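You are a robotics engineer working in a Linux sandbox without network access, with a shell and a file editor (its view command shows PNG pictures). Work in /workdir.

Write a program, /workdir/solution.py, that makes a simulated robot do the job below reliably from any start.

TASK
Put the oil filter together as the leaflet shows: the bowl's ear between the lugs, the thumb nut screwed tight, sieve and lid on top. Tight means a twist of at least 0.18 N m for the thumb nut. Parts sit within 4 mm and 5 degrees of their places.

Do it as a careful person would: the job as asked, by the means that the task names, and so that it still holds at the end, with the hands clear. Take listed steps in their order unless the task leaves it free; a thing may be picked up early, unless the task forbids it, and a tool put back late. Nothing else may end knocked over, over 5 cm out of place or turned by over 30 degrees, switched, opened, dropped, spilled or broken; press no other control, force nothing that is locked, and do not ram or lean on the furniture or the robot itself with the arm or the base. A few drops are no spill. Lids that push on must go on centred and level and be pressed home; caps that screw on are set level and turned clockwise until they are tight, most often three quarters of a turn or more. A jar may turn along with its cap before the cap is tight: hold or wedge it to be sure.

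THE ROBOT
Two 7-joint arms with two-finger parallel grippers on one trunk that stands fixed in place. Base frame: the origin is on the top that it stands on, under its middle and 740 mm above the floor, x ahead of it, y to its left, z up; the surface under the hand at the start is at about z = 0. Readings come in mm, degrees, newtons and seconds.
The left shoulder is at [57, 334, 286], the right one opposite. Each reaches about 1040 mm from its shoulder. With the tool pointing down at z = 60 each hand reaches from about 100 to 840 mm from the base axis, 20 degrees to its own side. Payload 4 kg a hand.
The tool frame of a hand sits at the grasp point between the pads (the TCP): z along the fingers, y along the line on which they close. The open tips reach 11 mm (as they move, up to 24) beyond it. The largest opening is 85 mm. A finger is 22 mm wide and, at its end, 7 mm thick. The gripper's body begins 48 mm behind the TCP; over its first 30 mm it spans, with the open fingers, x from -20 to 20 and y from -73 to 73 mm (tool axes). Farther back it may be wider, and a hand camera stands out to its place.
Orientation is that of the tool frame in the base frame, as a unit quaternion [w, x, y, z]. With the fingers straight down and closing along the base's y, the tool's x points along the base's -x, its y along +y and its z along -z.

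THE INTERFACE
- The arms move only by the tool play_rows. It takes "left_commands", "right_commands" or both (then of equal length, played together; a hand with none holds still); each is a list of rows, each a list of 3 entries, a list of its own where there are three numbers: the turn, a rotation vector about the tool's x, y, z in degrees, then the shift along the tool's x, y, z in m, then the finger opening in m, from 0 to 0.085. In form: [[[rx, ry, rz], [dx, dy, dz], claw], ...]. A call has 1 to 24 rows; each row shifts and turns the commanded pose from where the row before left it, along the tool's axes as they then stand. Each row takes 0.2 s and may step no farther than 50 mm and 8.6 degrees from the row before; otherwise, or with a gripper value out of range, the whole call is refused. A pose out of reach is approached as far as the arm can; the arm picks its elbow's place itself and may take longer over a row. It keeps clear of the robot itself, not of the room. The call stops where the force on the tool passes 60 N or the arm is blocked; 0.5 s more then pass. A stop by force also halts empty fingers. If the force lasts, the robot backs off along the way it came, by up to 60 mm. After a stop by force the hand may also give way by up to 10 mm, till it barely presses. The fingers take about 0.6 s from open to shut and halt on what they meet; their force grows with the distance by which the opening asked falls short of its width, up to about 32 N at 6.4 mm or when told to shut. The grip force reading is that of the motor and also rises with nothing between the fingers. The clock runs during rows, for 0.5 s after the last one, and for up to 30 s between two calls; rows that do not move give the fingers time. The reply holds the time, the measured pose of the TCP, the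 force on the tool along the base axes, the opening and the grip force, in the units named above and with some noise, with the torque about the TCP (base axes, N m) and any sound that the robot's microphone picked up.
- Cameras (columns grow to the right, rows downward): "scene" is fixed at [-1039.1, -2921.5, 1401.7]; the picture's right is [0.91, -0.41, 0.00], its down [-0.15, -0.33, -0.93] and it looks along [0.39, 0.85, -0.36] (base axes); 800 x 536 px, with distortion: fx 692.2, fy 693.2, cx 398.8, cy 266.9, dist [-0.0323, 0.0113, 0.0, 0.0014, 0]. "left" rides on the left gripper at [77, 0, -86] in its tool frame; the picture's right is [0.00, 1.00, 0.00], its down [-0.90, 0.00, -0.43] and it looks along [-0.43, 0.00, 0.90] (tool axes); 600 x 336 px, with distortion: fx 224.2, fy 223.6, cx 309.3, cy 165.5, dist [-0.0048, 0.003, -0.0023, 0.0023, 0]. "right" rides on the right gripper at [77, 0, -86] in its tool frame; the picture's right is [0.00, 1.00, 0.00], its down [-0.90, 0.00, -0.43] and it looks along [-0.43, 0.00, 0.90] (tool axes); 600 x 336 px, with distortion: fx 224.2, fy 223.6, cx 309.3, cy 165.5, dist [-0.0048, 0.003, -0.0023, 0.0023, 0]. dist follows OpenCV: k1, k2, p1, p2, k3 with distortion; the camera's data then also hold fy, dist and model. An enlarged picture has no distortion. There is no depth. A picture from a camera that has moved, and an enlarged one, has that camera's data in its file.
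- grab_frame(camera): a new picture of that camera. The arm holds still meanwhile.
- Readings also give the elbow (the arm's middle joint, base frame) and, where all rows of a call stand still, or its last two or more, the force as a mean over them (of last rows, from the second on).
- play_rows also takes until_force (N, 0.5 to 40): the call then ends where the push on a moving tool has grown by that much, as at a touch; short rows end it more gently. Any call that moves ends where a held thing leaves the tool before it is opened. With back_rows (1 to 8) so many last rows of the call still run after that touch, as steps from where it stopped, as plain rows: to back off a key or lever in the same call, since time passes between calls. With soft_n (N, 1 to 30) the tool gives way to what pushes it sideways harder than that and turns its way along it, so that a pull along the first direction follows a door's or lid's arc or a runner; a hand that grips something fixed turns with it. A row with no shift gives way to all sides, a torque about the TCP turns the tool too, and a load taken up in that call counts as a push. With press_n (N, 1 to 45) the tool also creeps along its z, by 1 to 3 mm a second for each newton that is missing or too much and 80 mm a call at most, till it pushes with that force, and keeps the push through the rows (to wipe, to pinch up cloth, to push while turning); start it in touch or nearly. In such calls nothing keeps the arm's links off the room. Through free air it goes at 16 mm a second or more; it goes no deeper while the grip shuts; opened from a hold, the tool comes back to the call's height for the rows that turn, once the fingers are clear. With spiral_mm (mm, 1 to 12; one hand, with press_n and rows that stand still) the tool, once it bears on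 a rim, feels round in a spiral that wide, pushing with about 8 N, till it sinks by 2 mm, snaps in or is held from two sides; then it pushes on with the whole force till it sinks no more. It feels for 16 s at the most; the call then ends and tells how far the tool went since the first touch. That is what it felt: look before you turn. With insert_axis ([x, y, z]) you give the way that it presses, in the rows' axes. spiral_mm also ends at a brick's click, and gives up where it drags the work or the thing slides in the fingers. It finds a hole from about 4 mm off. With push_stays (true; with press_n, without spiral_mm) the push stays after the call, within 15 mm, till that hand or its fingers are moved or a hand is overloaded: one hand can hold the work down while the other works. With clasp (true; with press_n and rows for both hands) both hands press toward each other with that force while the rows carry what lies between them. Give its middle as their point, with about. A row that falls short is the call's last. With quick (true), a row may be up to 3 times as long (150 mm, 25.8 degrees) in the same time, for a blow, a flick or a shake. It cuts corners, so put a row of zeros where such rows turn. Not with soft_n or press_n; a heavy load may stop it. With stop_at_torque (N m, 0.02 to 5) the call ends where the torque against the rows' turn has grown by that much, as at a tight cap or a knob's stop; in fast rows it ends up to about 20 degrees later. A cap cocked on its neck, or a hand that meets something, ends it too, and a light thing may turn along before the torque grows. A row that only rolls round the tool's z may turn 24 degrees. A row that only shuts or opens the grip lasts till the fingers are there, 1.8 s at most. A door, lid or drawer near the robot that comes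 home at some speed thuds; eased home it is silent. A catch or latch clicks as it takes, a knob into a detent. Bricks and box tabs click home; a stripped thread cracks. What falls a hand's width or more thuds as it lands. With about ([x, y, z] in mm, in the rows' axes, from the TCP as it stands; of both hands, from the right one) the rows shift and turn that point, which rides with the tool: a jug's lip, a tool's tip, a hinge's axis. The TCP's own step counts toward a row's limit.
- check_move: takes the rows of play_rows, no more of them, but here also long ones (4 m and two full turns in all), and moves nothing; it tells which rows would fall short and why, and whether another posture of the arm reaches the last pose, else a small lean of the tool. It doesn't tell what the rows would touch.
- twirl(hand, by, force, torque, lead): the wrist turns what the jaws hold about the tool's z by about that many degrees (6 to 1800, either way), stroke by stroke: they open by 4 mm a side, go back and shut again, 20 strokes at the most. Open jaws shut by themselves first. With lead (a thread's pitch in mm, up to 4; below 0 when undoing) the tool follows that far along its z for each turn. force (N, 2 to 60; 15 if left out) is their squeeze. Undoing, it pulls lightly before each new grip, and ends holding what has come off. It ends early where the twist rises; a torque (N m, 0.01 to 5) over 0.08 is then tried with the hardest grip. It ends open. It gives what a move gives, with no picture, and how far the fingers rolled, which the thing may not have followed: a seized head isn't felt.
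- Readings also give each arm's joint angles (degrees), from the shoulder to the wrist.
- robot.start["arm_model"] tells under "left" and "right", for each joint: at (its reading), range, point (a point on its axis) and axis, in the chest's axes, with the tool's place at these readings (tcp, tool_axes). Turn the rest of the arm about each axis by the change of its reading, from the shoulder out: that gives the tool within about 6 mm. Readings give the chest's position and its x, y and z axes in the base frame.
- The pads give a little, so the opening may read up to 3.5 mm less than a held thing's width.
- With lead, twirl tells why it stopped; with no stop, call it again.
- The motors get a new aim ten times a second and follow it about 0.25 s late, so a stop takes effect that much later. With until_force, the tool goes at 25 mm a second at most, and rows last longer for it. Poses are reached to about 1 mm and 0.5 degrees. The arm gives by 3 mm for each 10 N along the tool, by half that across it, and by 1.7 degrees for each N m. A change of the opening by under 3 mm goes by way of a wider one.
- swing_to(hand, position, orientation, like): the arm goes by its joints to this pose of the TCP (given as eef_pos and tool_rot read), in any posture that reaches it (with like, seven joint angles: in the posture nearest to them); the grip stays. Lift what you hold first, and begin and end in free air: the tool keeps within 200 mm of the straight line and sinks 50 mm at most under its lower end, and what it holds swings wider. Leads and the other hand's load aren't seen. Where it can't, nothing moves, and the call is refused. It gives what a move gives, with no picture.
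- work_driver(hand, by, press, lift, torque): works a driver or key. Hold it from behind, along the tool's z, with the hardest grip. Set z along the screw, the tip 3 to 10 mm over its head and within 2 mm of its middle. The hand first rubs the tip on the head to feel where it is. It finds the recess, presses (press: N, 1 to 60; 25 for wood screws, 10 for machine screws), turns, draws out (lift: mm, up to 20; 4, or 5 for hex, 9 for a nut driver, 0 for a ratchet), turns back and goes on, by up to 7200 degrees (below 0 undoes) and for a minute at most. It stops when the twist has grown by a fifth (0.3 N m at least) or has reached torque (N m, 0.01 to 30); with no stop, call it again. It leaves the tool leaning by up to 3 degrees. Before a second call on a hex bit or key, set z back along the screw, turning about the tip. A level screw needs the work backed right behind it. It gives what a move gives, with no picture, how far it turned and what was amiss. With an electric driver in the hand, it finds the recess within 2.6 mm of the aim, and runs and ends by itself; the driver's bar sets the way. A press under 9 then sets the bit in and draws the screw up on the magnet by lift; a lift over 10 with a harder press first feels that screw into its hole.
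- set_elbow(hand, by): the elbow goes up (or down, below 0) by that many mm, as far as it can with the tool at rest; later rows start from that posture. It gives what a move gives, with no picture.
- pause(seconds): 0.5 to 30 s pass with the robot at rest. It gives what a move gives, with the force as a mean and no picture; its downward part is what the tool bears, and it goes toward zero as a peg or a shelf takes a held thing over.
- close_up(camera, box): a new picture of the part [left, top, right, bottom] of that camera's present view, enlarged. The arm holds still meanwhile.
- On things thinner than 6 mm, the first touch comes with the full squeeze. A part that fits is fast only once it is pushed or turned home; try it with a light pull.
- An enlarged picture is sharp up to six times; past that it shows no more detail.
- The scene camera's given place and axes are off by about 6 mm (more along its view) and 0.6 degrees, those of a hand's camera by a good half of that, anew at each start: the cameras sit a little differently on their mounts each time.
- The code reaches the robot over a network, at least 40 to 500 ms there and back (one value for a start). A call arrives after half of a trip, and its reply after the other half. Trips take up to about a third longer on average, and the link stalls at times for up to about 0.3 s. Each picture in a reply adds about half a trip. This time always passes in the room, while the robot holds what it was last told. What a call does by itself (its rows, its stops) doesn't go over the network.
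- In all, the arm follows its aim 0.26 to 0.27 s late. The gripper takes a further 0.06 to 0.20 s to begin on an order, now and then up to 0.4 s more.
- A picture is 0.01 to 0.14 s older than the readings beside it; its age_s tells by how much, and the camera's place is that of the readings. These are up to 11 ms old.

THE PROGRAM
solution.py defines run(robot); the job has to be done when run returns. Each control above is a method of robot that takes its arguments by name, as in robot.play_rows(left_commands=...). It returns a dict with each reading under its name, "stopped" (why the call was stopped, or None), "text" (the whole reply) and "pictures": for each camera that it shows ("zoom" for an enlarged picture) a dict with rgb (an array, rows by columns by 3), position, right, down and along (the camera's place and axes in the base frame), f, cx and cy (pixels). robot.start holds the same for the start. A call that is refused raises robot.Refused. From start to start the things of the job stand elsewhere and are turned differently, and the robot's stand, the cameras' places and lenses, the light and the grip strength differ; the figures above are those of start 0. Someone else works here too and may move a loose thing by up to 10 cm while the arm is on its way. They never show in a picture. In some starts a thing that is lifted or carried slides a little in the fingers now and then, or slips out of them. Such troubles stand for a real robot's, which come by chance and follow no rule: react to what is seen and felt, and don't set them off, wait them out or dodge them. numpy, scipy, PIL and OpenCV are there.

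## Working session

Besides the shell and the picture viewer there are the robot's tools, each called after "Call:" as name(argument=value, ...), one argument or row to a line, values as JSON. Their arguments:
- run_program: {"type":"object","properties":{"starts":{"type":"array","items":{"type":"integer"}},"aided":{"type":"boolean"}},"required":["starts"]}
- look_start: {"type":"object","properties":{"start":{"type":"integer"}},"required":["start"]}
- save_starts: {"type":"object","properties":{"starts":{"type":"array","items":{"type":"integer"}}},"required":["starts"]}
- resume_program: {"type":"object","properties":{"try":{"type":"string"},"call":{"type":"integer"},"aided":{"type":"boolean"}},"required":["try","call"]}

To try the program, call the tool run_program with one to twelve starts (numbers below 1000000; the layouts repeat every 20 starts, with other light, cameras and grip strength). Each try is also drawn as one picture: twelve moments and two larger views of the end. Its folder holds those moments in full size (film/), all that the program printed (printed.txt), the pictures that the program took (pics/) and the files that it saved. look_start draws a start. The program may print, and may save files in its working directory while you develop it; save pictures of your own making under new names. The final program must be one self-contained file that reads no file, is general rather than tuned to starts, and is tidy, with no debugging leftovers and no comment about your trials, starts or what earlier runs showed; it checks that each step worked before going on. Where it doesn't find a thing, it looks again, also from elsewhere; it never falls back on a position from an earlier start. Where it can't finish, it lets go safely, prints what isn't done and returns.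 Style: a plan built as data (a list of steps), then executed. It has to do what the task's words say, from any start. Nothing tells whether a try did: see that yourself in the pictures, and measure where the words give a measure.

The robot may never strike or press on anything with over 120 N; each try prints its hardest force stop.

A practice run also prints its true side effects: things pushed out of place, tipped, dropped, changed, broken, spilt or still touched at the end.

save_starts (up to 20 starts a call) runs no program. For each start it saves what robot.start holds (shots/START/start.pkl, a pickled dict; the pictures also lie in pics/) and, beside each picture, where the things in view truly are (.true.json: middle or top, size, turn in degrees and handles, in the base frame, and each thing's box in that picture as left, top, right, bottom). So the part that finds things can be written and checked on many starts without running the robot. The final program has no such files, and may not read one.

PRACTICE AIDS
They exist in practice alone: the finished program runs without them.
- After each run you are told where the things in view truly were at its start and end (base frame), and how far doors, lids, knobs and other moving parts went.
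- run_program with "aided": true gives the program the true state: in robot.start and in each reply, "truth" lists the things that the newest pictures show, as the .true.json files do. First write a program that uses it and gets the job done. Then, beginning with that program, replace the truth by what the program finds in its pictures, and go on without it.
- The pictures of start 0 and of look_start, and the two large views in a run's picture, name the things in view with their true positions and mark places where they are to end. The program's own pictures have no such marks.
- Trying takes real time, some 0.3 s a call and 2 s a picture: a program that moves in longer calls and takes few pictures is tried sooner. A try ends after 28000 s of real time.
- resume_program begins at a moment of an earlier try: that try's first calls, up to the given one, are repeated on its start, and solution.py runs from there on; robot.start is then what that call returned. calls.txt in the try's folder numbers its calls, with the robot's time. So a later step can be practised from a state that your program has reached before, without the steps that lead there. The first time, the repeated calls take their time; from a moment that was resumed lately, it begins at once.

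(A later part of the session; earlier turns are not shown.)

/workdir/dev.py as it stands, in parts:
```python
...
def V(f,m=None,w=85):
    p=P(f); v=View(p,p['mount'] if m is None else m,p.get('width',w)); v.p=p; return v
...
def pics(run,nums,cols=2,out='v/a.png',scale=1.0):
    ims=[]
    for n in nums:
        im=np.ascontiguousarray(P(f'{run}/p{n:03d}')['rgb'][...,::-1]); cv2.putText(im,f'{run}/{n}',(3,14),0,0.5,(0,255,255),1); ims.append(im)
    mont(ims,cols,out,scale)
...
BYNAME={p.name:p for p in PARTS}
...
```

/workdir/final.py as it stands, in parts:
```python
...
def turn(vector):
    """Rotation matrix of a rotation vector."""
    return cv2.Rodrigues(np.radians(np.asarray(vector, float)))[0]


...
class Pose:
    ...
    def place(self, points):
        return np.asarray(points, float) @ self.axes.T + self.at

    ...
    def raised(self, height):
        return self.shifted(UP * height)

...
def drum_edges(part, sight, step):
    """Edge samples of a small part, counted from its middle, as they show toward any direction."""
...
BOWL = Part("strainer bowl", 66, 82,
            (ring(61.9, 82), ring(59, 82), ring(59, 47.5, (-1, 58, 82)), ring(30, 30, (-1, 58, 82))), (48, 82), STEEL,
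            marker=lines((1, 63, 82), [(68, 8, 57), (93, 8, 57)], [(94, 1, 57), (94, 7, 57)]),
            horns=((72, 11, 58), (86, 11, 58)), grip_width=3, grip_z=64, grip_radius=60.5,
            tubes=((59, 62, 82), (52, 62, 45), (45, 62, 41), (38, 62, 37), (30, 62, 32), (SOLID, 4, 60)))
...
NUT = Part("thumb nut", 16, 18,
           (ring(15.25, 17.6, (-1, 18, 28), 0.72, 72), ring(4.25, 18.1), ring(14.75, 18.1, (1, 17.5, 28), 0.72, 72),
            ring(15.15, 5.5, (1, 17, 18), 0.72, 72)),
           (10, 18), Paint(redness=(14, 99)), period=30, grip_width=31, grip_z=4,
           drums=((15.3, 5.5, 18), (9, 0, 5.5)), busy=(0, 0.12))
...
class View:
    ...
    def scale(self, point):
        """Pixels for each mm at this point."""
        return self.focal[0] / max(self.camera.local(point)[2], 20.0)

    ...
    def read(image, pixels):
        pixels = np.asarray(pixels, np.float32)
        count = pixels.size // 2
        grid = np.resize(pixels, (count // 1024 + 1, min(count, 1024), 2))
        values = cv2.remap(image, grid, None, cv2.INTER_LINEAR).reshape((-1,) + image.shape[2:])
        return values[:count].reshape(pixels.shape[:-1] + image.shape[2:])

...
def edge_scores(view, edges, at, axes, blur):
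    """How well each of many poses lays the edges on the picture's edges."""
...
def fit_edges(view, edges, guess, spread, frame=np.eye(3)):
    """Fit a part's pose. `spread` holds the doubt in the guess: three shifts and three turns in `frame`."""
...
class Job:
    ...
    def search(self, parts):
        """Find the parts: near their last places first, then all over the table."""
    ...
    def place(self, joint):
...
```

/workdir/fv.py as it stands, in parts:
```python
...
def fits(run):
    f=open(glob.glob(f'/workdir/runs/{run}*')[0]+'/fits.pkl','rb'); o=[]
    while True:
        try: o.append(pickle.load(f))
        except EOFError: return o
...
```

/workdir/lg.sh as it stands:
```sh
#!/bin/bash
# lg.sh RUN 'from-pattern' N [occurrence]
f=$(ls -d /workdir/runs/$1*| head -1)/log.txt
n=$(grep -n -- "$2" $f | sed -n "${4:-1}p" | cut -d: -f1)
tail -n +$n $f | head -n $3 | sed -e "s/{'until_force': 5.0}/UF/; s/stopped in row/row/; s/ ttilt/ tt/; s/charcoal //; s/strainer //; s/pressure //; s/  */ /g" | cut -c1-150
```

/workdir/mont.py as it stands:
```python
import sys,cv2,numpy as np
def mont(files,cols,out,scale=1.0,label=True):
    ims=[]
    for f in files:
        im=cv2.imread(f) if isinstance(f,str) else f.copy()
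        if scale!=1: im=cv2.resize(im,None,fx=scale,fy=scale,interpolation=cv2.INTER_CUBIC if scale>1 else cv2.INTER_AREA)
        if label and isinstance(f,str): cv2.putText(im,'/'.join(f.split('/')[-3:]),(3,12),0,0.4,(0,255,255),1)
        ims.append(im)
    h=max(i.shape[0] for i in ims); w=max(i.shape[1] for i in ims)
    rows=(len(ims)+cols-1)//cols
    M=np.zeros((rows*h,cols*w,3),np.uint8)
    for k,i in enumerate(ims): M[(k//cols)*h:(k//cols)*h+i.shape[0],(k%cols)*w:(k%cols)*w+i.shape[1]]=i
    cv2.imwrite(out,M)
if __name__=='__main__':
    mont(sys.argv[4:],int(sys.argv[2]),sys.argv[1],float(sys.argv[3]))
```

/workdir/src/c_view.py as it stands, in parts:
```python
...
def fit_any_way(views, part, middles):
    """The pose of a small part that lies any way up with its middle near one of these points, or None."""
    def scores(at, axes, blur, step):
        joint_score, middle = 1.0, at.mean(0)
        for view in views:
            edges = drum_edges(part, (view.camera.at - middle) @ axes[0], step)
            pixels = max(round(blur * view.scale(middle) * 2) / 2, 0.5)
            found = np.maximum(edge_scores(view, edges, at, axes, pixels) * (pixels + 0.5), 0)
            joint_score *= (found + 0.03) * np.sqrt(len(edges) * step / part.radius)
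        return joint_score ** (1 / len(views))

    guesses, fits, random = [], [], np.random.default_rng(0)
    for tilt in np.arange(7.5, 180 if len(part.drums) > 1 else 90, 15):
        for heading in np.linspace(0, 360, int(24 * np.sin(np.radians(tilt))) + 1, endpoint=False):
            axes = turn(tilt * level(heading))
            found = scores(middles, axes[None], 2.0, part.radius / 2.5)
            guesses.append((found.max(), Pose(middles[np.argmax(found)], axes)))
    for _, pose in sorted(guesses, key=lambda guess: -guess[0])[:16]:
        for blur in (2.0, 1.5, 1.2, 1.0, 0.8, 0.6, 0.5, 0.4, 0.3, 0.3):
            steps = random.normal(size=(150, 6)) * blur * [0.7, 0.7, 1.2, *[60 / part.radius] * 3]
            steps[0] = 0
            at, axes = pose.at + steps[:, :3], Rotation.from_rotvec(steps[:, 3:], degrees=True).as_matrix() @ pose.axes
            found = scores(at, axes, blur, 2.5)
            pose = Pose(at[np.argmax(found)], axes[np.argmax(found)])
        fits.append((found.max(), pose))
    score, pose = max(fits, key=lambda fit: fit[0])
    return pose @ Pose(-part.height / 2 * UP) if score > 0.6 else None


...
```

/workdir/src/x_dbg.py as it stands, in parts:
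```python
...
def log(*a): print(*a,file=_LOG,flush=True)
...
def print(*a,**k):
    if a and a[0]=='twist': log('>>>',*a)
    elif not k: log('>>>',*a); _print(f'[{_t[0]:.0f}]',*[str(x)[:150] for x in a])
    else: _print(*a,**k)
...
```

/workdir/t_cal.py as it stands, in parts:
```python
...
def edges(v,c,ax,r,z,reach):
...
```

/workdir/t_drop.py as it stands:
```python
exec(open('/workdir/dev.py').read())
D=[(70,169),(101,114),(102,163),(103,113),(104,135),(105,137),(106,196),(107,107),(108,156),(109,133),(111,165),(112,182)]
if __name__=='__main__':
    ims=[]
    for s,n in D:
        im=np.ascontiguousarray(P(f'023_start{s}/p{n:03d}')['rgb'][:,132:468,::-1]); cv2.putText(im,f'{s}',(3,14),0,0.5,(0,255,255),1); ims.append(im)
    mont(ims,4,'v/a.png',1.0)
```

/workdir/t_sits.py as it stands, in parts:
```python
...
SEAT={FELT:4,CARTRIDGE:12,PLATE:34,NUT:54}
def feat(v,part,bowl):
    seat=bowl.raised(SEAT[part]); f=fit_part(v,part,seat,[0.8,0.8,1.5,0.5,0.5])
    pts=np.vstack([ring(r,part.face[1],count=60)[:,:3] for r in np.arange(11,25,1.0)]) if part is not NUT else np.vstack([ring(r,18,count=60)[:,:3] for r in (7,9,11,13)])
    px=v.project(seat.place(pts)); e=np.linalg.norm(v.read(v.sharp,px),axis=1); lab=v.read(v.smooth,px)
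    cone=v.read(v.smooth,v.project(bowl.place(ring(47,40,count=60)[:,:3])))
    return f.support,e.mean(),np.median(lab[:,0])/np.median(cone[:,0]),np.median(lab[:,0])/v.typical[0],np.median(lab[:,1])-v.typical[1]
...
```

```bash
cd /workdir && ./lg.sh 024_start131 'set_upright' 26 3 | grep -v "miss\|close_up\|spin bowl\|text" | sed 's/ F \[.*dE/ dE/' | cut -c1-130; cat fv.py | head -30; python3 fv.py 024_start120 231 236
```

```text
set_upright thumb nut
 #242 r play 1 t=665.6 [327.4 81.5 155.8] roll 46 lean 0.4 w 39.1 dE 47 
 #243 r play 24 t=671.4 [329.2 98.7 89. ] roll -60 lean 40.1 w 39.1 dE 3 
 #244 r play 1 t=672.4 [330.1 98.6 61.1] roll -60 lean 40.0 w 39.1 dE 5 
 #245 r play 16 UF t=676.4 [328.1 95.9 30.1] roll -60 lean 40.2 w 39.1 dE 4 
 #246 r play 1 t=677.6 [328.2 96. 30.2] roll -60 lean 40.1 w 31.3 dE 4 
 #247 r play 3 t=679.1 [328.7 96.2 50. ] roll -60 lean 40.1 w 31.3 dE 2 
let_go
set_down
 #248 r play 24 t=685.6 [339.1 92.4 181.7] roll 79 lean 47.8 w 31.3 dE 90 
 #249 r play 10 t=688.6 [340.9 91.8 36.3] roll 121 lean 49.8 w 31.3 dE 115 
 #250 r play 6 UF t=690.9 [342.3 91.2 23.7] roll 121 lean 49.8 w 31.3 dE 111 STOP row 6 (
 #251 r play 1 t=692.3 [342.3 91.2 23.7] roll 121 lean 49.8 w 39.4 dE 111 
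 #252 r play 10 t=695.2 [342. 90.6 169.6] roll 121 lean 49.7 w 39.4 dE 111 
search 
 #253 r play 1 t=696.6 [342. 90.6 169.1] roll 121 lean 49.8 w 85.3 dE 107 
 #254 r set_ 0 {'hand': 'right', 'by': 300} t=698.8 [341.9 90.7 169.5] roll 121 lean 49.8 w 85.3 F [ 0.3 0.4 -0.6] T [ 0.01 -0.04 
 #255 r play 24 t=704.6 [299.1 93.2 249.3] roll -9 lean 4.7 w 85.3 dE 59 
 #256 r play 11 t=707.6 [280.3 92.6 279.1] roll -65 lean 14.9 w 85.3 dE 101 
# fv.py RUN n n ... : pictures with the fits drawn in
exec(open('/workdir/dev.py').read())
def fits(run):
    f=open(glob.glob(f'/workdir/runs/{run}*')[0]+'/fits.pkl','rb'); o=[]
    while True:
        try: o.append(pickle.load(f))
        except EOFError: return o
if __name__=='__main__':
    run=sys.argv[1]; F=fits(run); ims=[]
    for n in map(int,sys.argv[2:]):
        v=V(f'{run}/p{n:03d}'); im=v.rgb[...,::-1].copy(); last={}
        for f in F:
            if f[0]==n: last[f[1]]=f
        for k,f in enumerate(last.values()):
            v.free=f[10]; draw(v,np.vstack(BYNAME[f[1]].edges),Pose(f[6],f[7]),im,[(0,255,0),(0,0,255)][k%2]); cv2.putText(im,f'{f[1]} {f[8]:.2f}',(3,30+14*k),0,0.45,(0,255,255),1)
        cv2.putText(im,f'{run}/{n}',(3,14),0,0.5,(0,255,255),1); ims.append(im)
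    mont(ims,2 if len(ims)<=4 else 3,'v/a.png',1.4 if len(ims)<=4 else 1)
```

View /workdir/v/a.png

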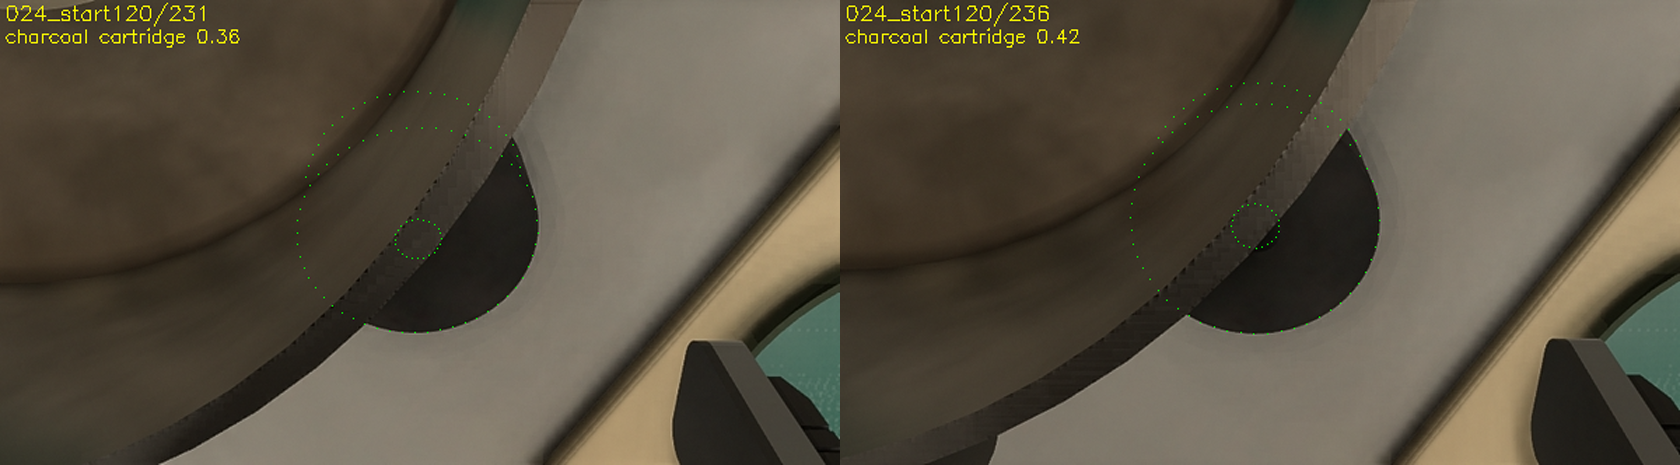

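```bash
cd /workdir && ./lg.sh 024_start131 'examine' 14 2 | grep "close_up\|anyfit"; ./lg.sh 024_start131 'examine' 16 3 | grep "close_up\|anyfit"; cat dev.py; cat t_any2.py | head -40
```

```text
 #212 r close_up
 #215 r close_up
 #217 r close_up
 anyfit thumb nut 3 [328. 93.1 13.9] tilt 178 true ([329.0, 93.0, 9.0], 0) 58s
 #236 r close_up
 #239 r close_up
 #241 r close_up
 anyfit thumb nut 3 [315.6 97.8 16.6] tilt 90 true ([316.0, 98.0, 16.0], 90) 31s
import pickle,time,glob,sys,json,os
for f in ('a_base','b_parts','c_view'): exec(open(f'/workdir/src/{f}.py').read())
from mont import mont
MR=np.array([-0.02,0.35,-4.22,0.16,-0.19,-0.84]); ML=np.array([-1.2,-2.13,0.76,0.21,0.04,0.17])
def P(f):
    a,b=f.split('/'); return pickle.load(open(glob.glob(f'/workdir/runs/{a}*')[0]+'/'+b+'.pkl','rb'))
def V(f,m=None,w=85):
    p=P(f); v=View(p,p['mount'] if m is None else m,p.get('width',w)); v.p=p; return v
def draw(v,edges,pose,im=None,col=(0,255,0)):
    if im is None:
        im=v.rgb[...,::-1].copy(); cs,_=cv2.findContours(v.free,cv2.RETR_LIST,cv2.CHAIN_APPROX_SIMPLE); cv2.drawContours(im,cs,-1,(255,0,0),1)
    px=v.project(pose.place(edges[:,:3])); ok=unhidden(v,edges,pose)&v.sees(px)
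    for u,w in px[ok]: im[int(round(w)),int(round(u))]=col
    return im
def show(f): return f'{f.pose.at.round(2)} tilt {f.pose.tilt:.1f} spin {f.pose.spin:.2f} sup {f.support:.2f} seen {f.seen:.2f}'
def pics(run,nums,cols=2,out='v/a.png',scale=1.0):
    ims=[]
    for n in nums:
        im=np.ascontiguousarray(P(f'{run}/p{n:03d}')['rgb'][...,::-1]); cv2.putText(im,f'{run}/{n}',(3,14),0,0.5,(0,255,255),1); ims.append(im)
    mont(ims,cols,out,scale)
np.set_printoptions(suppress=True,precision=2,linewidth=170)
BYNAME={p.name:p for p in PARTS}
def true_pose(t):
    p=BYNAME[t['name']]; c=np.array(t['centre'],float); y=t['yaw']
    if p is POT: c=c-12.2*level(y)-UP*56
    elif p is BOWL: c=c-13.5*level(y)-UP*41
    else: c=c-UP*p.height/2
    return Pose(c,turn([0,0,y]))
def dataset():
    M=pickle.load(open('/workdir/mounts.pkl','rb'))
    for d in sorted(glob.glob('/workdir/runs/015_*')):
        idx,T=pickle.load(open(d+'/idx.pkl','rb')); r=d.split('/')[-1]
        def get(n,cal=True,r=r):
            p=P(f'{r}/p{n:03d}'); return V(f'{r}/p{n:03d}',M[r,p['side']] if cal else np.zeros(6))
        yield r,idx,T,get
exec(open('/workdir/t_drop.py').read().split("if __name__")[0])
src=open('/workdir/src/c_view.py').read(); exec(src[src.index('def fit_any_way'):src.index('def fit_mount')].replace("return pose @ Pose(-part.height / 2 * UP) if score > 0.6 else None","return score,pose"))
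import fv
IN_BOWL = np.array([point for point in np.mgrid[-44:45:4, -44:45:4, 35:71:5].reshape(3, -1).T if np.hypot(*point[:2]) < 46], float)
NEG=len(sys.argv)>1
for s,n in D:
    run=f'023_start{s}'; F=fv.fits(run); b=[f for f in F if f[1]==BOWL.name][-1]; bowl=Pose(b[6],b[7])
    ns=sorted(int(os.path.basename(f)[1:4]) for f in glob.glob(f'runs/{run}/p[0-9]*.pkl'))[-3:]
    views=[V(f'{run}/p{k:03d}') for k in ns]
    name=[l for l in open(f'runs/{run}/log.txt') if 'DROP' in l][0]; part=[p for p in PARTS if p.name in name][0]
    t=[t for t in views[-1].p['truth'] if t['name']==part.name][0]
    bs=fit_part(views[0],BOWL,bowl,[6,6,6,2,2]).support
    pile=[(POT,-44),(BOWL,0),(FELT,4),(CARTRIDGE,12),(PLATE,34),(NUT,0)]; pile=pile[:[p for p,_ in pile].index(part)]
    for v in views:
        for p,z in pile: v.hide_edges(p,bowl.raised(z))
        if NEG: v.hide(np.array(t['centre'])+ (part.radius+1)*np.array([unit(x) for x in np.random.default_rng(0).normal(size=(300,3))]))
    t0=time.time(); sc,pose=fit_any_way(views,part,bowl.place(IN_BOWL))
    print(s,part.name[:8],f'bowl {bs:.2f} sees {views[0].sees(views[0].project(bowl.place(IN_BOWL))).mean():.2f} score {sc:.2f} err',(pose.at-t['centre']).round(1),f'tilt {pose.tilt:.0f} true {t["tilt"]} {time.time()-t0:.1f}s',flush=True)
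```

```bash
cd /workdir && python3 -c "
exec(open('dev.py').read())
pics('024_start131',[212,215,217,236,239,241],3,scale=0.9)"
```

```text
(no output)
```

View /workdir/v/a.png

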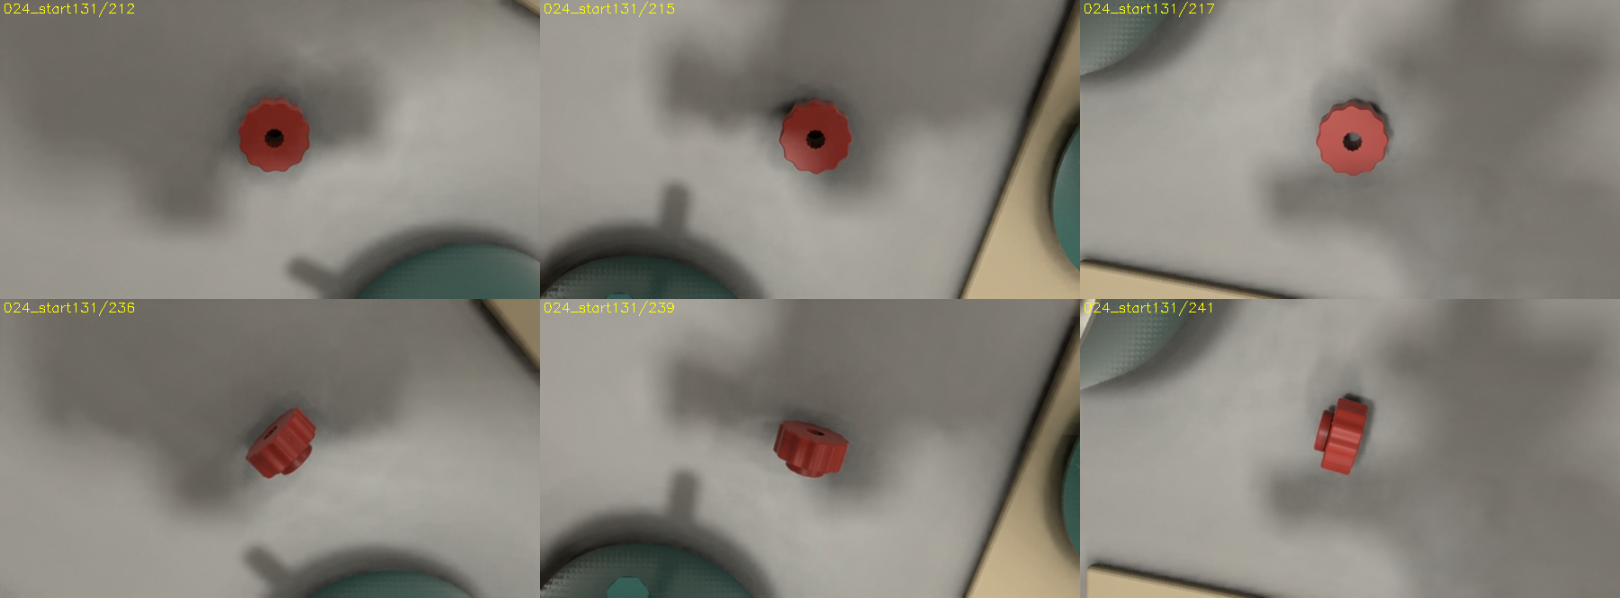

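```bash
cd /workdir && cat > t_flip.py <<'EOF'
exec(open('/workdir/dev.py').read())
src=open('/workdir/src/c_view.py').read(); exec(src[src.index('def fit_any_way'):src.index('def fit_mount')].replace("    score, pose = max(fits","    print('   ',[(round(float(s),2),round(p.tilt)) for s,p in sorted(fits,key=lambda f:-f[0])][:12])\n    score, pose = max(fits"))
NEARBY = np.mgrid[-21:22:3.5, -21:22:3.5, 0:41:5].reshape(3, -1).T
for run,ns,part in (('024_start131',(212,215,217),NUT),('024_start131',(236,239,241),NUT)):
    views=[V(f'{run}/p{k:03d}') for k in ns]
    t=[t for t in views[-1].p['truth'] if t['name']==part.name][0]
    t0=time.time(); p=fit_any_way(views,part,np.r_[t['centre'][:2],4]+[2,1,0]+NEARBY); print(p.place([0,0,part.height/2]),p.tilt,t['centre'],t['tilt'],time.time()-t0)
EOF
python3 t_flip.py
```

```text
    [(1.57, 178), (1.56, 179), (1.55, 180), (1.55, 180), (1.35, 2), (1.34, 3), (1.34, 2), (1.33, 2), (1.33, 3), (1.32, 3), (1.32, 2), (1.32, 3)]
[328.09  93.1   14.17] 178.4019197380337 [329.0, 93.0, 9.0] 0 47.63300395011902
    [(2.08, 90), (2.08, 90), (0.97, 144), (0.96, 144), (0.96, 145), (0.95, 145), (0.94, 146), (0.91, 173), (0.91, 166), (0.88, 167), (0.88, 173), (0.86, 158)]
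[315.55  97.73  16.45] 89.95675145111973 [316.0, 98.0, 16.0] 90 45.187238693237305
```

```bash
cd /workdir && cat > t_flip2.py <<'EOF'
exec(open('/workdir/dev.py').read())
views=[V(f'024_start131/p{k:03d}') for k in (212,215,217)]; part=NUT
for pose in (Pose([328.1,93.1,14.17],turn([180,0,0])),Pose([328.1,93.1,8.7])):
  for v in views:
    e=drum_edges(part,(v.camera.at-pose.at)@pose.axes,2.5); px=max(round(0.3*v.scale(pose.at)*2)/2,0.5)
    r=np.array([edge_scores(v,x[None],pose.at[None],pose.axes[None],px)[0] for x in e])*(px+.5)
    key=np.c_[np.hypot(e[:,0],e[:,1]).round(),e[:,2].round(),e[:,5].round()]
    print(round(pose.tilt),len(e),r.mean().round(2),[(tuple(k.astype(int).tolist()),int((key==k).all(1).sum()),float(r[(key==k).all(1)].mean().round(2))) for k in np.unique(key,axis=0)])
EOF
python3 t_flip2.py
```

```text
180 126 0.31 [((5, -9, 0), 14, 0.26), ((9, -9, 0), 24, 0.0), ((9, -7, 1), 2, 0.0), ((9, -4, 0), 15, -0.0), ((15, -4, 0), 40, 0.54), ((15, -2, 1), 2, 0.42), ((15, 1, 1), 2, 0.45), ((15, 4, 1), 2, 0.43), ((15, 6, 1), 2, 0.35), ((15, 9, 0), 23, 0.45)]
180 125 0.32 [((5, -9, 0), 14, 0.25), ((9, -9, 0), 24, -0.0), ((9, -7, 1), 2, 0.01), ((9, -4, 0), 15, -0.0), ((15, -4, 0), 40, 0.57), ((15, -2, 1), 2, 0.46), ((15, 1, 1), 2, 0.49), ((15, 4, 1), 2, 0.6), ((15, 6, 1), 2, 0.66), ((15, 9, 0), 22, 0.41)]
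180 124 0.33 [((5, -9, 0), 14, 0.23), ((9, -9, 0), 24, 0.0), ((9, -7, 1), 2, 0.0), ((9, -4, 0), 14, 0.0), ((15, -4, 0), 40, 0.6), ((15, -2, 1), 2, 0.51), ((15, 1, 1), 2, 0.52), ((15, 4, 1), 2, 0.58), ((15, 6, 1), 2, 0.67), ((15, 9, 0), 22, 0.41)]
0 85 0.31 [((5, 9, 0), 14, 0.05), ((15, -4, 0), 23, 0.31), ((15, -2, 1), 2, 0.19), ((15, 1, 1), 2, 0.31), ((15, 4, 1), 2, 0.38), ((15, 6, 1), 2, 0.33), ((15, 9, 0), 40, 0.4)]
0 84 0.33 [((5, 9, 0), 14, 0.05), ((15, -4, 0), 22, 0.31), ((15, -2, 1), 2, 0.47), ((15, 1, 1), 2, 0.43), ((15, 4, 1), 2, 0.3), ((15, 6, 1), 2, 0.24), ((15, 9, 0), 40, 0.43)]
0 84 0.34 [((5, 9, 0), 14, 0.05), ((15, -4, 0), 22, 0.31), ((15, -2, 1), 2, 0.55), ((15, 1, 1), 2, 0.45), ((15, 4, 1), 2, 0.37), ((15, 6, 1), 2, 0.35), ((15, 9, 0), 40, 0.44)]
```

```bash
cd /workdir && python3 - <<'EOF'
import glob,re
from collections import Counter
C=Counter()
for f in sorted(glob.glob('runs/02[0-9]_start*/log.txt')):
    L=open(f).read().split('\n')
    for i,l in enumerate(L):
        if l.startswith('insert'):
            part=l[7:].strip(); j=i+1; blk=[]
            while j<len(L) and '-> insert' not in L[j] and '>>>' not in L[j]: blk.append(L[j]); j+=1
            sp=any('spiral' in b for b in blk); C[part,sp,L[j].strip()[-5:] if j<len(L) else '']+=1
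            if sp and 'nut' not in part:
                print(f.split('/')[1],part,[re.search(r'\[[^\]]*\] roll',b).group(0)[:-5] for b in blk if '#' in b and 'roll' in b],[b[-30:] for b in blk if 'since' in b])
for k in sorted(C): print(k,C[k])
EOF
cat t_sits.py
```

```text
020_start53 pressure plate ['[366.7 195.5 117.1]', '[365.6 196.2 107.4]'] ["pose is now the measured one']"]
020_start54 pressure plate ['[323.3 186.2 117.2]', '[325.2 183.3 107.3]'] ["pose is now the measured one']"]
020_start56 pressure plate ['[387.3 237.4 116.1]', '[387.1 238.3 105.9]'] ["pose is now the measured one']"]
020_start67 pressure plate ['[382.8 140.3 116.4]', '[381.8 138.1 106.3]'] ["pose is now the measured one']"]
020_start67 crumb sieve ['[327.8 125.2 162.6]', '[328.3 124.8 152.9]'] ["pose is now the measured one']"]
021_start60 pressure plate ['[384.9 263.1 114.6]', '[383.  260.3 104.3]'] ["st touch: [-1.7, -2.3, -0.7]']"]
021_start62 pressure plate ['[263.1 266.4 115.5]', '[266.2 263.9 104.5]'] ["rst touch: [2.8, -2.7, -1.7]']"]
021_start63 felt disc ['[403.1 144.1 111.2]', '[409.6 144.3  98.9]', '[410.2 143.8 100.2]'] ["irst touch: [5.4, 0.6, -0.4]']"]
021_start63 pressure plate ['[410.1 139.2 115.5]', '[409.1 139.5 105.2]'] ["pose is now the measured one']"]
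021_start68 pressure plate ['[218.  243.3 118.6]', '[215.3 237.4 107.8]'] ["st touch: [-2.2, -3.9, -0.9]']"]
024_start120 felt disc ['[384.6 263.3 108.2]', '[383.7 261.7  98.7]', '[384.  261.  104.7]'] ["pose is now the measured one']"]
024_start127 pressure plate ['[380.3 140.6 119.2]', '[380.9 133.4 108.2]'] ["rst touch: [0.3, -7.2, -0.9]']"]
024_start129 pressure plate ['[256.  251.4 117.8]', '[255.4 248.9 107.4]'] ["rst touch: [0.2, -0.5, -0.6]']"]
024_start130 charcoal cartridge ['[306.9 227.  113.9]', '[307.2 227.8  97.5]', '[307.6 227.5  98.8]'] ["rst touch: [-0.1, 1.1, -0.8]']"]
('charcoal cartridge', False, ' True') 32
('charcoal cartridge', True, ' True') 1
('crumb sieve', False, ' True') 18
('crumb sieve', True, ' True') 1
('felt disc', False, ' True') 36
('felt disc', True, ' True') 2
('oil pot lid', False, ' True') 19
('pressure plate', False, ' True') 14
('pressure plate', True, ' True') 10
('strainer bowl', False, ' True') 42
('strainer bowl', False, 'False') 9
('thumb nut', False, ' True') 12
('thumb nut', True, ' True') 8
exec(open('/workdir/dev.py').read())
import re
from fv import fits
SEAT={FELT:4,CARTRIDGE:12,PLATE:34,NUT:54}
def feat(v,part,bowl):
    seat=bowl.raised(SEAT[part]); f=fit_part(v,part,seat,[0.8,0.8,1.5,0.5,0.5])
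    pts=np.vstack([ring(r,part.face[1],count=60)[:,:3] for r in np.arange(11,25,1.0)]) if part is not NUT else np.vstack([ring(r,18,count=60)[:,:3] for r in (7,9,11,13)])
    px=v.project(seat.place(pts)); e=np.linalg.norm(v.read(v.sharp,px),axis=1); lab=v.read(v.smooth,px)
    cone=v.read(v.smooth,v.project(bowl.place(ring(47,40,count=60)[:,:3])))
    return f.support,e.mean(),np.median(lab[:,0])/np.median(cone[:,0]),np.median(lab[:,0])/v.typical[0],np.median(lab[:,1])-v.typical[1]
R={}
for d in sorted(glob.glob('runs/02[01]*')):
    run=d[5:]; F=fits(run); L=open(d+'/log.txt').read().split('\n'); S={}
    for i,l in enumerate(L):
        if l.startswith('sits '):
            n=[int(re.search(r'#(\d+)',m).group(1)) for m in L[i:i+14] if 'close_up' in m]
            if n: S[l[5:].strip()]=n[0]
    if '59' in run or '70' in run: continue
    for prev,part in zip((BOWL,FELT,CARTRIDGE,PLATE),SEAT):
        for tag,p in (('abs',prev),('pre',part)):
            n=S[p.name]; b=[f for f in F if f[0]==n and f[1]==BOWL.name][-1]
            R.setdefault((part.name,tag),[]).append(feat(V(f'{run}/p{n:03d}'),part,Pose(b[6],b[7])))
for k,a in R.items():
    a=np.array(a); print(k,len(a),*[f'{n} {x.min():.2f}..{x.max():.2f}' for n,x in zip(('sup','edge','L/cone','L/typ','red'),a.T)])
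```

```bash
cd /workdir && python3 -c "
exec(open('dev.py').read())
pics('024_start122',[100,103,107,82],2,scale=1.3)"
```

```text
(no output)
```

View /workdir/v/a.png

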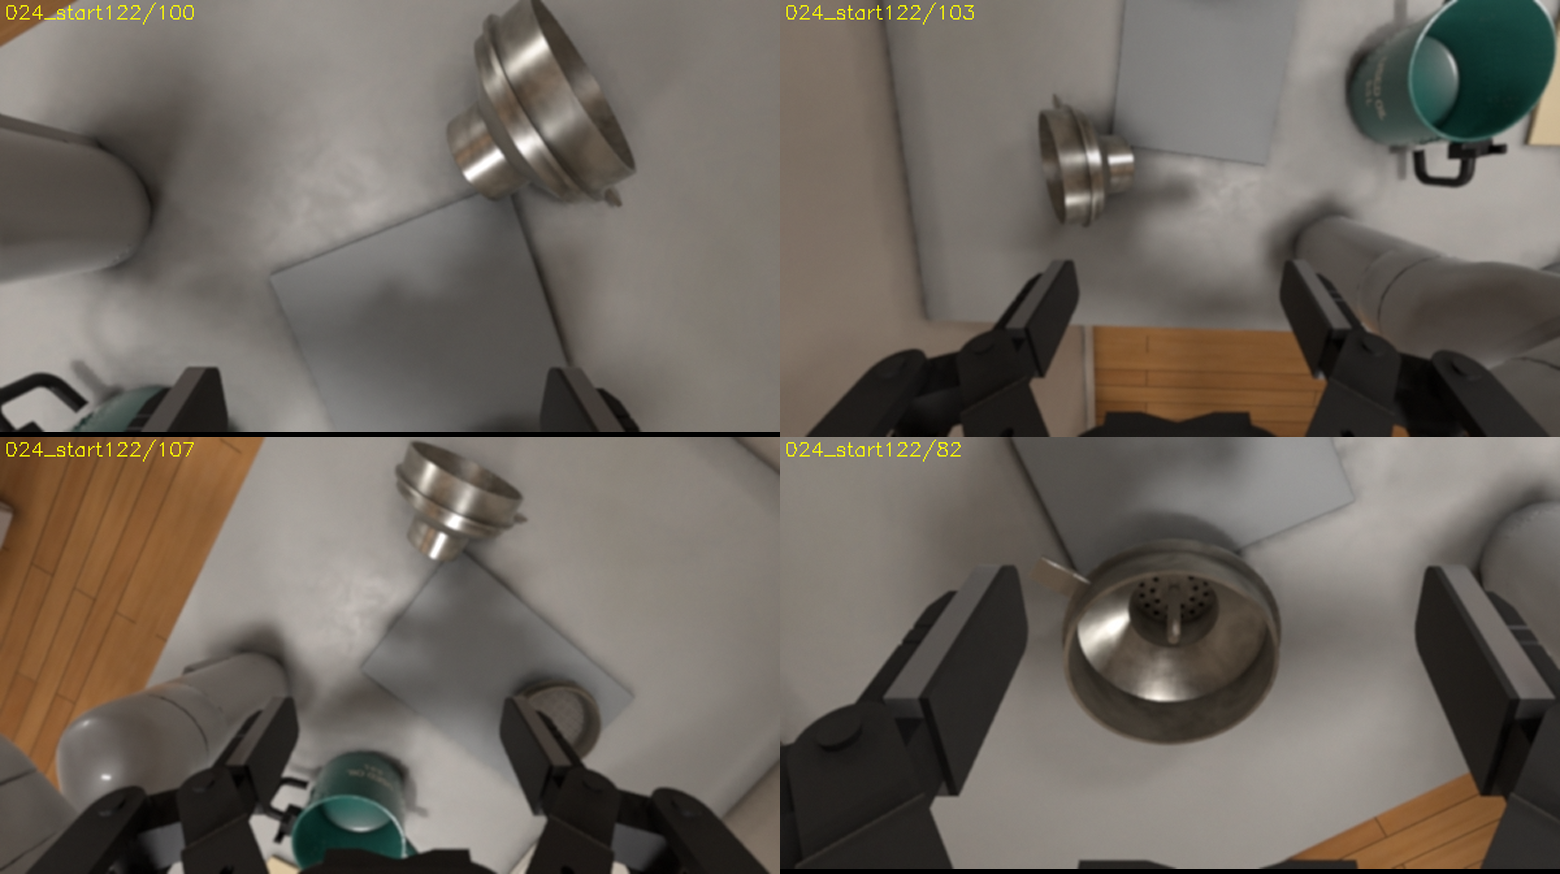

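```bash
cd /workdir && python3 - <<'EOF'
import glob,re
for f in sorted(glob.glob('runs/02[0-9]_start*/log.txt')):
    L=open(f).read().split('\n')
    for i,l in enumerate(L):
        if l.startswith('insert strainer'):
            j=i+1
            while '-> insert' not in L[j] and '>>>' not in L[j]: j+=1
            if 'False' in L[j]:
                b=[x for x in L[i:j] if '#' in x][-1]
                pot=[x for x in L[:i] if 'fit oil pot ' in x and 'lid' not in x][-1]; ps=[x for x in L[:i] if 'spin oil pot' in x][-1]
                bw=[x for x in L[:i] if 'fit strainer' in x][-1]; bs=[x for x in L[:i] if 'spin strainer' in x][-1]
                g=lambda x: re.sub(r'\s+',' ',x[x.index('tilt'):])
                print(f.split('/')[1],re.sub(r'\s+',' ',b[b.index('t='):b.index(' T ')]),'\n    pot',g(pot),ps[-28:],'\n    bowl',g(bw),bs[-28:])
EOF
grep -h "met something on its way down" -B3 runs/024_start123/log.txt | cut -c1-190; ./lg.sh 024_start130 'place felt' 22 | grep -v "miss\|close_up\|spin bowl\|text" | cut -c1-130
```

```text
020_start53 t=194.5 [324.4 240.3 138.7] roll -120 lean 1.1 w 3.1 F [ 1.2 -0.3 -0.6] 
    pot tilt 0.0 spin -90.06 sup 0.64 seen 0.99 err [-0. 0.3 -1. ] ttilt 0 tyaw -90.0 ot -89.85 sup 0.79 seen 1.00 
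    bowl tilt 0.2 spin -90.11 sup 0.70 seen 0.62 err [ 0.5 1.6 -1.5] ttilt 1 tyaw -92.0 wl -90.20 sup 0.65 seen 1.00
020_start53 t=211.4 [324.2 239.7 137.5] roll -120 lean 2.7 w 3.1 F [ 1.4 -0.2 -2.1] 
    pot tilt 0.0 spin -89.85 sup 0.66 seen 1.00 err [-0.1 0.1 -1.1] ttilt 0 tyaw -90.0 ot -89.94 sup 0.57 seen 1.00 
    bowl tilt 0.2 spin -90.33 sup 0.69 seen 0.62 err [ 1.1 0.9 -0.8] ttilt 1 tyaw -92.0 wl -90.43 sup 0.64 seen 1.00
021_start59 t=230.3 [174.7 77.6 136.5] roll -115 lean 0.9 w 3.9 F [ 0.6 -0.8 1.5] 
    pot tilt 0.0 spin 164.18 sup 0.61 seen 1.00 err [-1.2 -0.6 -0.2] ttilt 0 tyaw 164.0 ot 160.56 sup 0.54 seen 0.82 
    bowl tilt 0.2 spin 160.45 sup 0.76 seen 0.63 err [-0.6 -1. 0.4] ttilt 0 tyaw 162.0 wl 160.62 sup 0.74 seen 1.00
021_start63 t=247.8 [349.1 143.6 143.3] roll -60 lean 0.8 w 4.0 F [-0.5 0.7 -0.5] 
    pot tilt 0.0 spin -131.42 sup 0.72 seen 1.00 err [-0.2 -2.2 -0.4] ttilt 0 tyaw -131.0 t -131.78 sup 0.39 seen 1.00 
    bowl tilt 0.3 spin -131.24 sup 0.85 seen 0.64 err [-0.6 -0.8 -0.5] ttilt 0 tyaw -131.0 l -131.46 sup 0.83 seen 1.00
021_start63 t=265.4 [348.4 143.4 142.6] roll -60 lean 2.1 w 4.0 F [-0.1 -0.5 -1.3] 
    pot tilt 0.0 spin -131.42 sup 0.74 seen 1.00 err [-0.1 -2.2 -0.1] ttilt 0 tyaw -131.0 t -131.72 sup 0.41 seen 1.00 
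    bowl tilt 0.2 spin -131.54 sup 0.86 seen 0.64 err [-0.1 -0.7 -0.3] ttilt 0 tyaw -132.0 l -131.58 sup 0.76 seen 1.00
023_start70 t=204.4 [352.3 266.3 138.7] roll 143 lean 0.8 w 3.2 F [ 0.6 0.1 -0.6] 
    pot tilt 0.0 spin 116.41 sup 0.73 seen 0.99 err [-0.4 1.1 -0.6] ttilt 0 tyaw 116.0 ot 116.40 sup 0.65 seen 0.96 
    bowl tilt 0.1 spin 116.17 sup 0.85 seen 0.63 err [ 0.3 -0.1 -0.2] ttilt 1 tyaw 119.0 wl 119.00 sup 0.36 seen 1.00
024_start123 t=266.1 [349. 143.3 135.4] roll -59 lean 0.7 w 3.7 F [ 0.2 0.4 -2.2] 
    pot tilt 0.0 spin -131.69 sup 0.71 seen 1.00 err [ 0.1 -2.6 -0.3] ttilt 0 tyaw -131.0 t -131.77 sup 0.45 seen 1.00 
    bowl tilt 0.5 spin -131.59 sup 0.82 seen 0.62 err [ 0.3 -1.1 -1. ] ttilt 0 tyaw -132.0 l -131.82 sup 0.71 seen 1.00
024_start126 t=247.2 [319.4 288.6 139.7] roll 129 lean 2.5 w 4.1 F [ 0.9 -0.6 1.1] 
    pot tilt 0.0 spin 178.31 sup 0.66 seen 1.00 err [-1.1 0. -1.5] ttilt 0 tyaw 178.0 ot 178.32 sup 0.51 seen 0.86 
    bowl tilt 0.2 spin 178.39 sup 0.83 seen 0.63 err [-0. 0.8 -0.7] ttilt 0 tyaw 177.0 wl 178.65 sup 0.53 seen 1.00
024_start126 t=282.3 [321.2 286.5 139.9] roll 127 lean 2.4 w 3.7 F [ 1.5 -0.3 0.3] 
    pot tilt 0.0 spin 178.32 sup 0.66 seen 1.00 err [-1.3 -0. -1.7] ttilt 0 tyaw 178.0 ot 178.33 sup 0.45 seen 0.88 
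    bowl tilt 0.2 spin 178.58 sup 0.82 seen 0.64 err [-0.6 0.4 -1.5] ttilt 0 tyaw 179.0 l -179.92 sup 0.49 seen 0.98
  #78 l play 1  t=205.8 [349.2 140.  170.8] roll -55 lean 0.8 w 2.7 F [-0.1 -0.9 -2.1] T [-0.04  0.08  0.  ] J [  7  19 -34 116  14  49  40] dE 65  
        miss [ 0.4  0.1 -0.6] [-0.1  0.1  0.3]
  #79 l play 4 {'until_force': 5.0} t=208.1 [348.2 141.3 155.7] roll -56 lean 1.0 w 2.7 F [-0.4 -0.7 -2.2] T [0.01 0.09 0.04] J [  8  20 -33 118  16  46  39] dE 69 STOP stopped in row 4 (lef
>>> set the bowl in the pot, its ear between the lugs: the strainer bowl met something on its way down
place felt disc
sight_base felt disc 
 #128 l play 24 t=302.9 [308.4 226.7 167.6] roll 35 lean 1.3 w 57.0 F [-0.4 0. 0.6] T [-0.02 0. -0.02] J [ 44 6 26 130 -6 44 -27] 
 fit felt disc [308.18 225.91 147.6 ] tilt 0.4 spin 12.11 sup 0.94 seen 0.80 err [ 1.2 -0.1 -0.4] tt 0 tyaw 170.0
 fit bowl [307.69 227.08 43.21] tilt 0.0 spin 117.14 sup 0.82 seen 0.65 err [ 0.6 0.1 -0.8] tt 0 tyaw 117.0
 fit bowl [307.69 227.06 43.23] tilt 0.0 spin 117.14 sup 0.82 seen 0.65 err [ 0.6 0.1 -0.8] tt 0 tyaw 117.0
line_up felt disc 
 #131 l play 1 t=306.6 [307.4 226.7 167.5] roll 35 lean 0.5 w 57.0 F [-0.4 -0.2 0.5] T [-0.02 -0.03 -0.01] J [ 45 6 25 130 -4 44 -
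 #132 l play 8 UF t=308.9 [308.4 228.2 128.6] roll 34 lean 1.2 w 57.0 F [ 0.1 0.8 -0.4] T [-0.02 0.01 0.01] J [ 44 12 28 134 -12 3
 fit bowl [307.56 226.94 43.67] tilt 0.1 spin 117.14 sup 0.72 seen 0.53 err [ 0.5 -0.1 -0.3] tt 0 tyaw 117.0
>>> put the felt disc on the stud: the bowl is no longer where it was
let_go
set_down
 #134 l play 13 t=313.8 [307.1 407.7 44.7] roll 30 lean 9.8 w 55.2 F [ 0.8 -0.4 0. ] T [-0.02 0.03 0.02] J [ 2 33 33 133 -38 34 16
```

```bash
cd /workdir && python3 t_sits.py; ./lg.sh 024_start124 'examine charcoal' 22 | grep  "anyfit\|close_up\|sits"
```

```text
('felt disc', 'abs') 18 sup 0.52..0.87 edge 0.23..0.26 L/cone 2.10..3.02 L/typ 1.04..1.65 red -1.98..0.52
('felt disc', 'pre') 18 sup 0.55..0.88 edge 0.06..0.14 L/cone 0.40..1.66 L/typ 0.25..0.94 red -0.78..0.18
('charcoal cartridge', 'abs') 18 sup 0.41..0.63 edge 0.09..0.16 L/cone 0.50..1.63 L/typ 0.31..0.93 red -0.76..0.19
('charcoal cartridge', 'pre') 18 sup 0.43..0.68 edge 0.02..0.04 L/cone 0.22..0.48 L/typ 0.12..0.25 red -0.98..1.00
('pressure plate', 'abs') 18 sup 0.21..0.31 edge 0.02..0.03 L/cone 0.22..0.49 L/typ 0.12..0.25 red -0.99..0.99
('pressure plate', 'pre') 18 sup 0.70..0.94 edge 0.24..0.28 L/cone 0.91..3.00 L/typ 0.56..1.61 red -0.31..0.93
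('thumb nut', 'abs') 18 sup 0.42..0.54 edge 0.23..0.26 L/cone 0.77..3.48 L/typ 0.48..1.73 red -0.33..0.93
('thumb nut', 'pre') 18 sup 0.65..0.86 edge 0.01..0.03 L/cone 1.21..2.30 L/typ 0.52..0.93 red 26.22..42.20
 #144 r close_up
 #146 r close_up
 #148 r close_up
 anyfit cartridge 3 None true ([64.0, 60.0, 26.0], 90) 40s
sits cartridge
 #150 r close_up
```

```bash
cd /workdir && cat > t_sits2.py <<'EOF'
exec(open('/workdir/t_sits.py').read().split('R={}')[0])
for d in sorted(glob.glob('runs/02[34]*')):
    run=d[5:]; F=fits(run); L=open(d+'/log.txt').read().split('\n')
    for i,l in enumerate(L):
        if l.startswith('sits ') and BYNAME[l[5:].strip()] in SEAT:
            part=BYNAME[l[5:].strip()]; j=i
            while '-> sits' not in L[j] and j<len(L)-1: j+=1
            for n in [int(re.search(r'#(\d+)',m).group(1)) for m in L[i:j] if 'close_up' in m][:3]:
                b=[f for f in F if f[0]==n and f[1]==BOWL.name]
                if not b or b[-1][8]<0.5: continue
                v=V(f'{run}/p{n:03d}'); bowl=Pose(b[-1][6],b[-1][7]); t=[t for t in v.p['truth'] if t['name']==part.name]
                there=bool(t) and np.linalg.norm(np.array(t[0]['centre'])-bowl.raised(SEAT[part]+part.height/2).at)<5
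                top=fit_edges(v,part.edges[0],bowl.raised(SEAT[part]),[0.8,0.8,1,0.3,0.3,0]).support
                print(part.name[:6],there,run[4:],n,np.round(feat(v,part,bowl),2),round(top,2))
EOF
python3 t_sits2.py | sort | awk '{k=$1 $2 $3; if (c[k]++<14 || $3=="False" || $2=="False") print}' | grep -v "^felt d True\|^thumb  True"
```

```text
charco False start120 153 [ 0.53  0.11  0.65  0.37 -0.02] 0.65
charco False start120 155 [ 0.49  0.1   1.02  0.61 -0.31] 0.47
charco False start120 157 [ 0.55  0.12  0.51  0.29 -0.19] 0.62
charco False start120 212 [ 0.51  0.11  0.92  0.55 -0.2 ] 0.7
charco False start120 214 [ 0.53  0.1   1.15  0.7  -0.34] 0.68
charco False start120 216 [ 0.56  0.12  0.9   0.57 -0.32] 0.69
charco False start124 150 [ 0.66  0.07  1.7   0.88 -0.33] 0.82
charco False start124 152 [0.61 0.06 0.47 0.23 0.71] 0.67
charco False start126 179 [ 0.68  0.12  1.23  0.67 -0.68] 0.67
charco False start126 181 [ 0.55  0.11  0.83  0.54 -0.54] 0.74
charco False start126 183 [ 0.67  0.1   1.1   0.59 -0.66] 0.7
charco False start130 199 [ 0.44  0.11  1.54  0.75 -0.13] 0.78
charco False start130 201 [0.42 0.11 1.22 0.69 0.01] 0.63
charco False start130 203 [ 0.5   0.1   1.38  0.68 -0.07] 0.6
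charco True start102 142 [ 0.59  0.03  0.39  0.21 -0.06] 0.7
charco True start106 149 [0.55 0.02 0.25 0.15 1.61] 0.61
charco True start108 136 [ 0.55  0.03  0.29  0.18 -1.2 ] 0.48
charco True start111 143 [0.53 0.01 0.18 0.09 0.88] 0.66
charco True start112 137 [0.38 0.02 0.22 0.13 0.86] 0.55
charco True start112 139 [0.42 0.02 0.19 0.11 0.95] 0.39
charco True start112 141 [0.54 0.02 0.38 0.19 0.68] 0.66
charco True start121 187 [0.55 0.02 0.25 0.14 0.12] 0.72
charco True start123 178 [0.57 0.03 0.44 0.24 0.1 ] 0.7
charco True start125 157 [0.58 0.03 0.39 0.23 0.98] 0.71
charco True start126 222 [ 0.54  0.02  0.22  0.14 -1.1 ] 0.58
charco True start127 142 [0.63 0.03 0.4  0.24 0.5 ] 0.65
charco True start129 144 [ 0.55  0.03  0.22  0.13 -0.4 ] 0.68
charco True start131 142 [ 0.54  0.02  0.26  0.13 -0.96] 0.65
pressu False start124 178 [0.58 0.28 1.47 0.79 0.84] 0.52
pressu False start125 183 [0.31 0.03 0.45 0.26 0.95] 0.78
pressu False start125 185 [0.3  0.02 0.47 0.28 0.89] 0.77
pressu False start125 187 [0.28 0.03 0.43 0.25 0.92] 0.68
pressu False start125 219 [0.29 0.03 0.39 0.26 0.58] 0.8
pressu False start125 221 [0.26 0.02 0.48 0.27 0.54] 0.72
pressu False start125 223 [0.29 0.03 0.39 0.25 0.5 ] 0.73
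pressu False start125 250 [0.28 0.02 0.37 0.24 0.63] 0.75
pressu False start125 252 [0.25 0.03 0.5  0.28 0.5 ] 0.74
pressu False start125 254 [0.3  0.03 0.38 0.25 0.49] 0.74
pressu False start125 282 [0.27 0.02 0.3  0.19 0.59] 0.7
pressu False start125 284 [0.27 0.02 0.48 0.28 0.53] 0.7
pressu False start125 286 [0.29 0.02 0.22 0.12 0.54] 0.74
pressu True start106 175 [0.93 0.27 1.82 0.92 0.36] 1.0
pressu True start127 167 [0.86 0.26 2.04 1.1  0.55] 1.0
pressu True start129 221 [0.84 0.24 1.47 0.89 0.38] 0.99
pressu True start131 169 [0.81 0.26 1.01 0.59 0.75] 0.98
```

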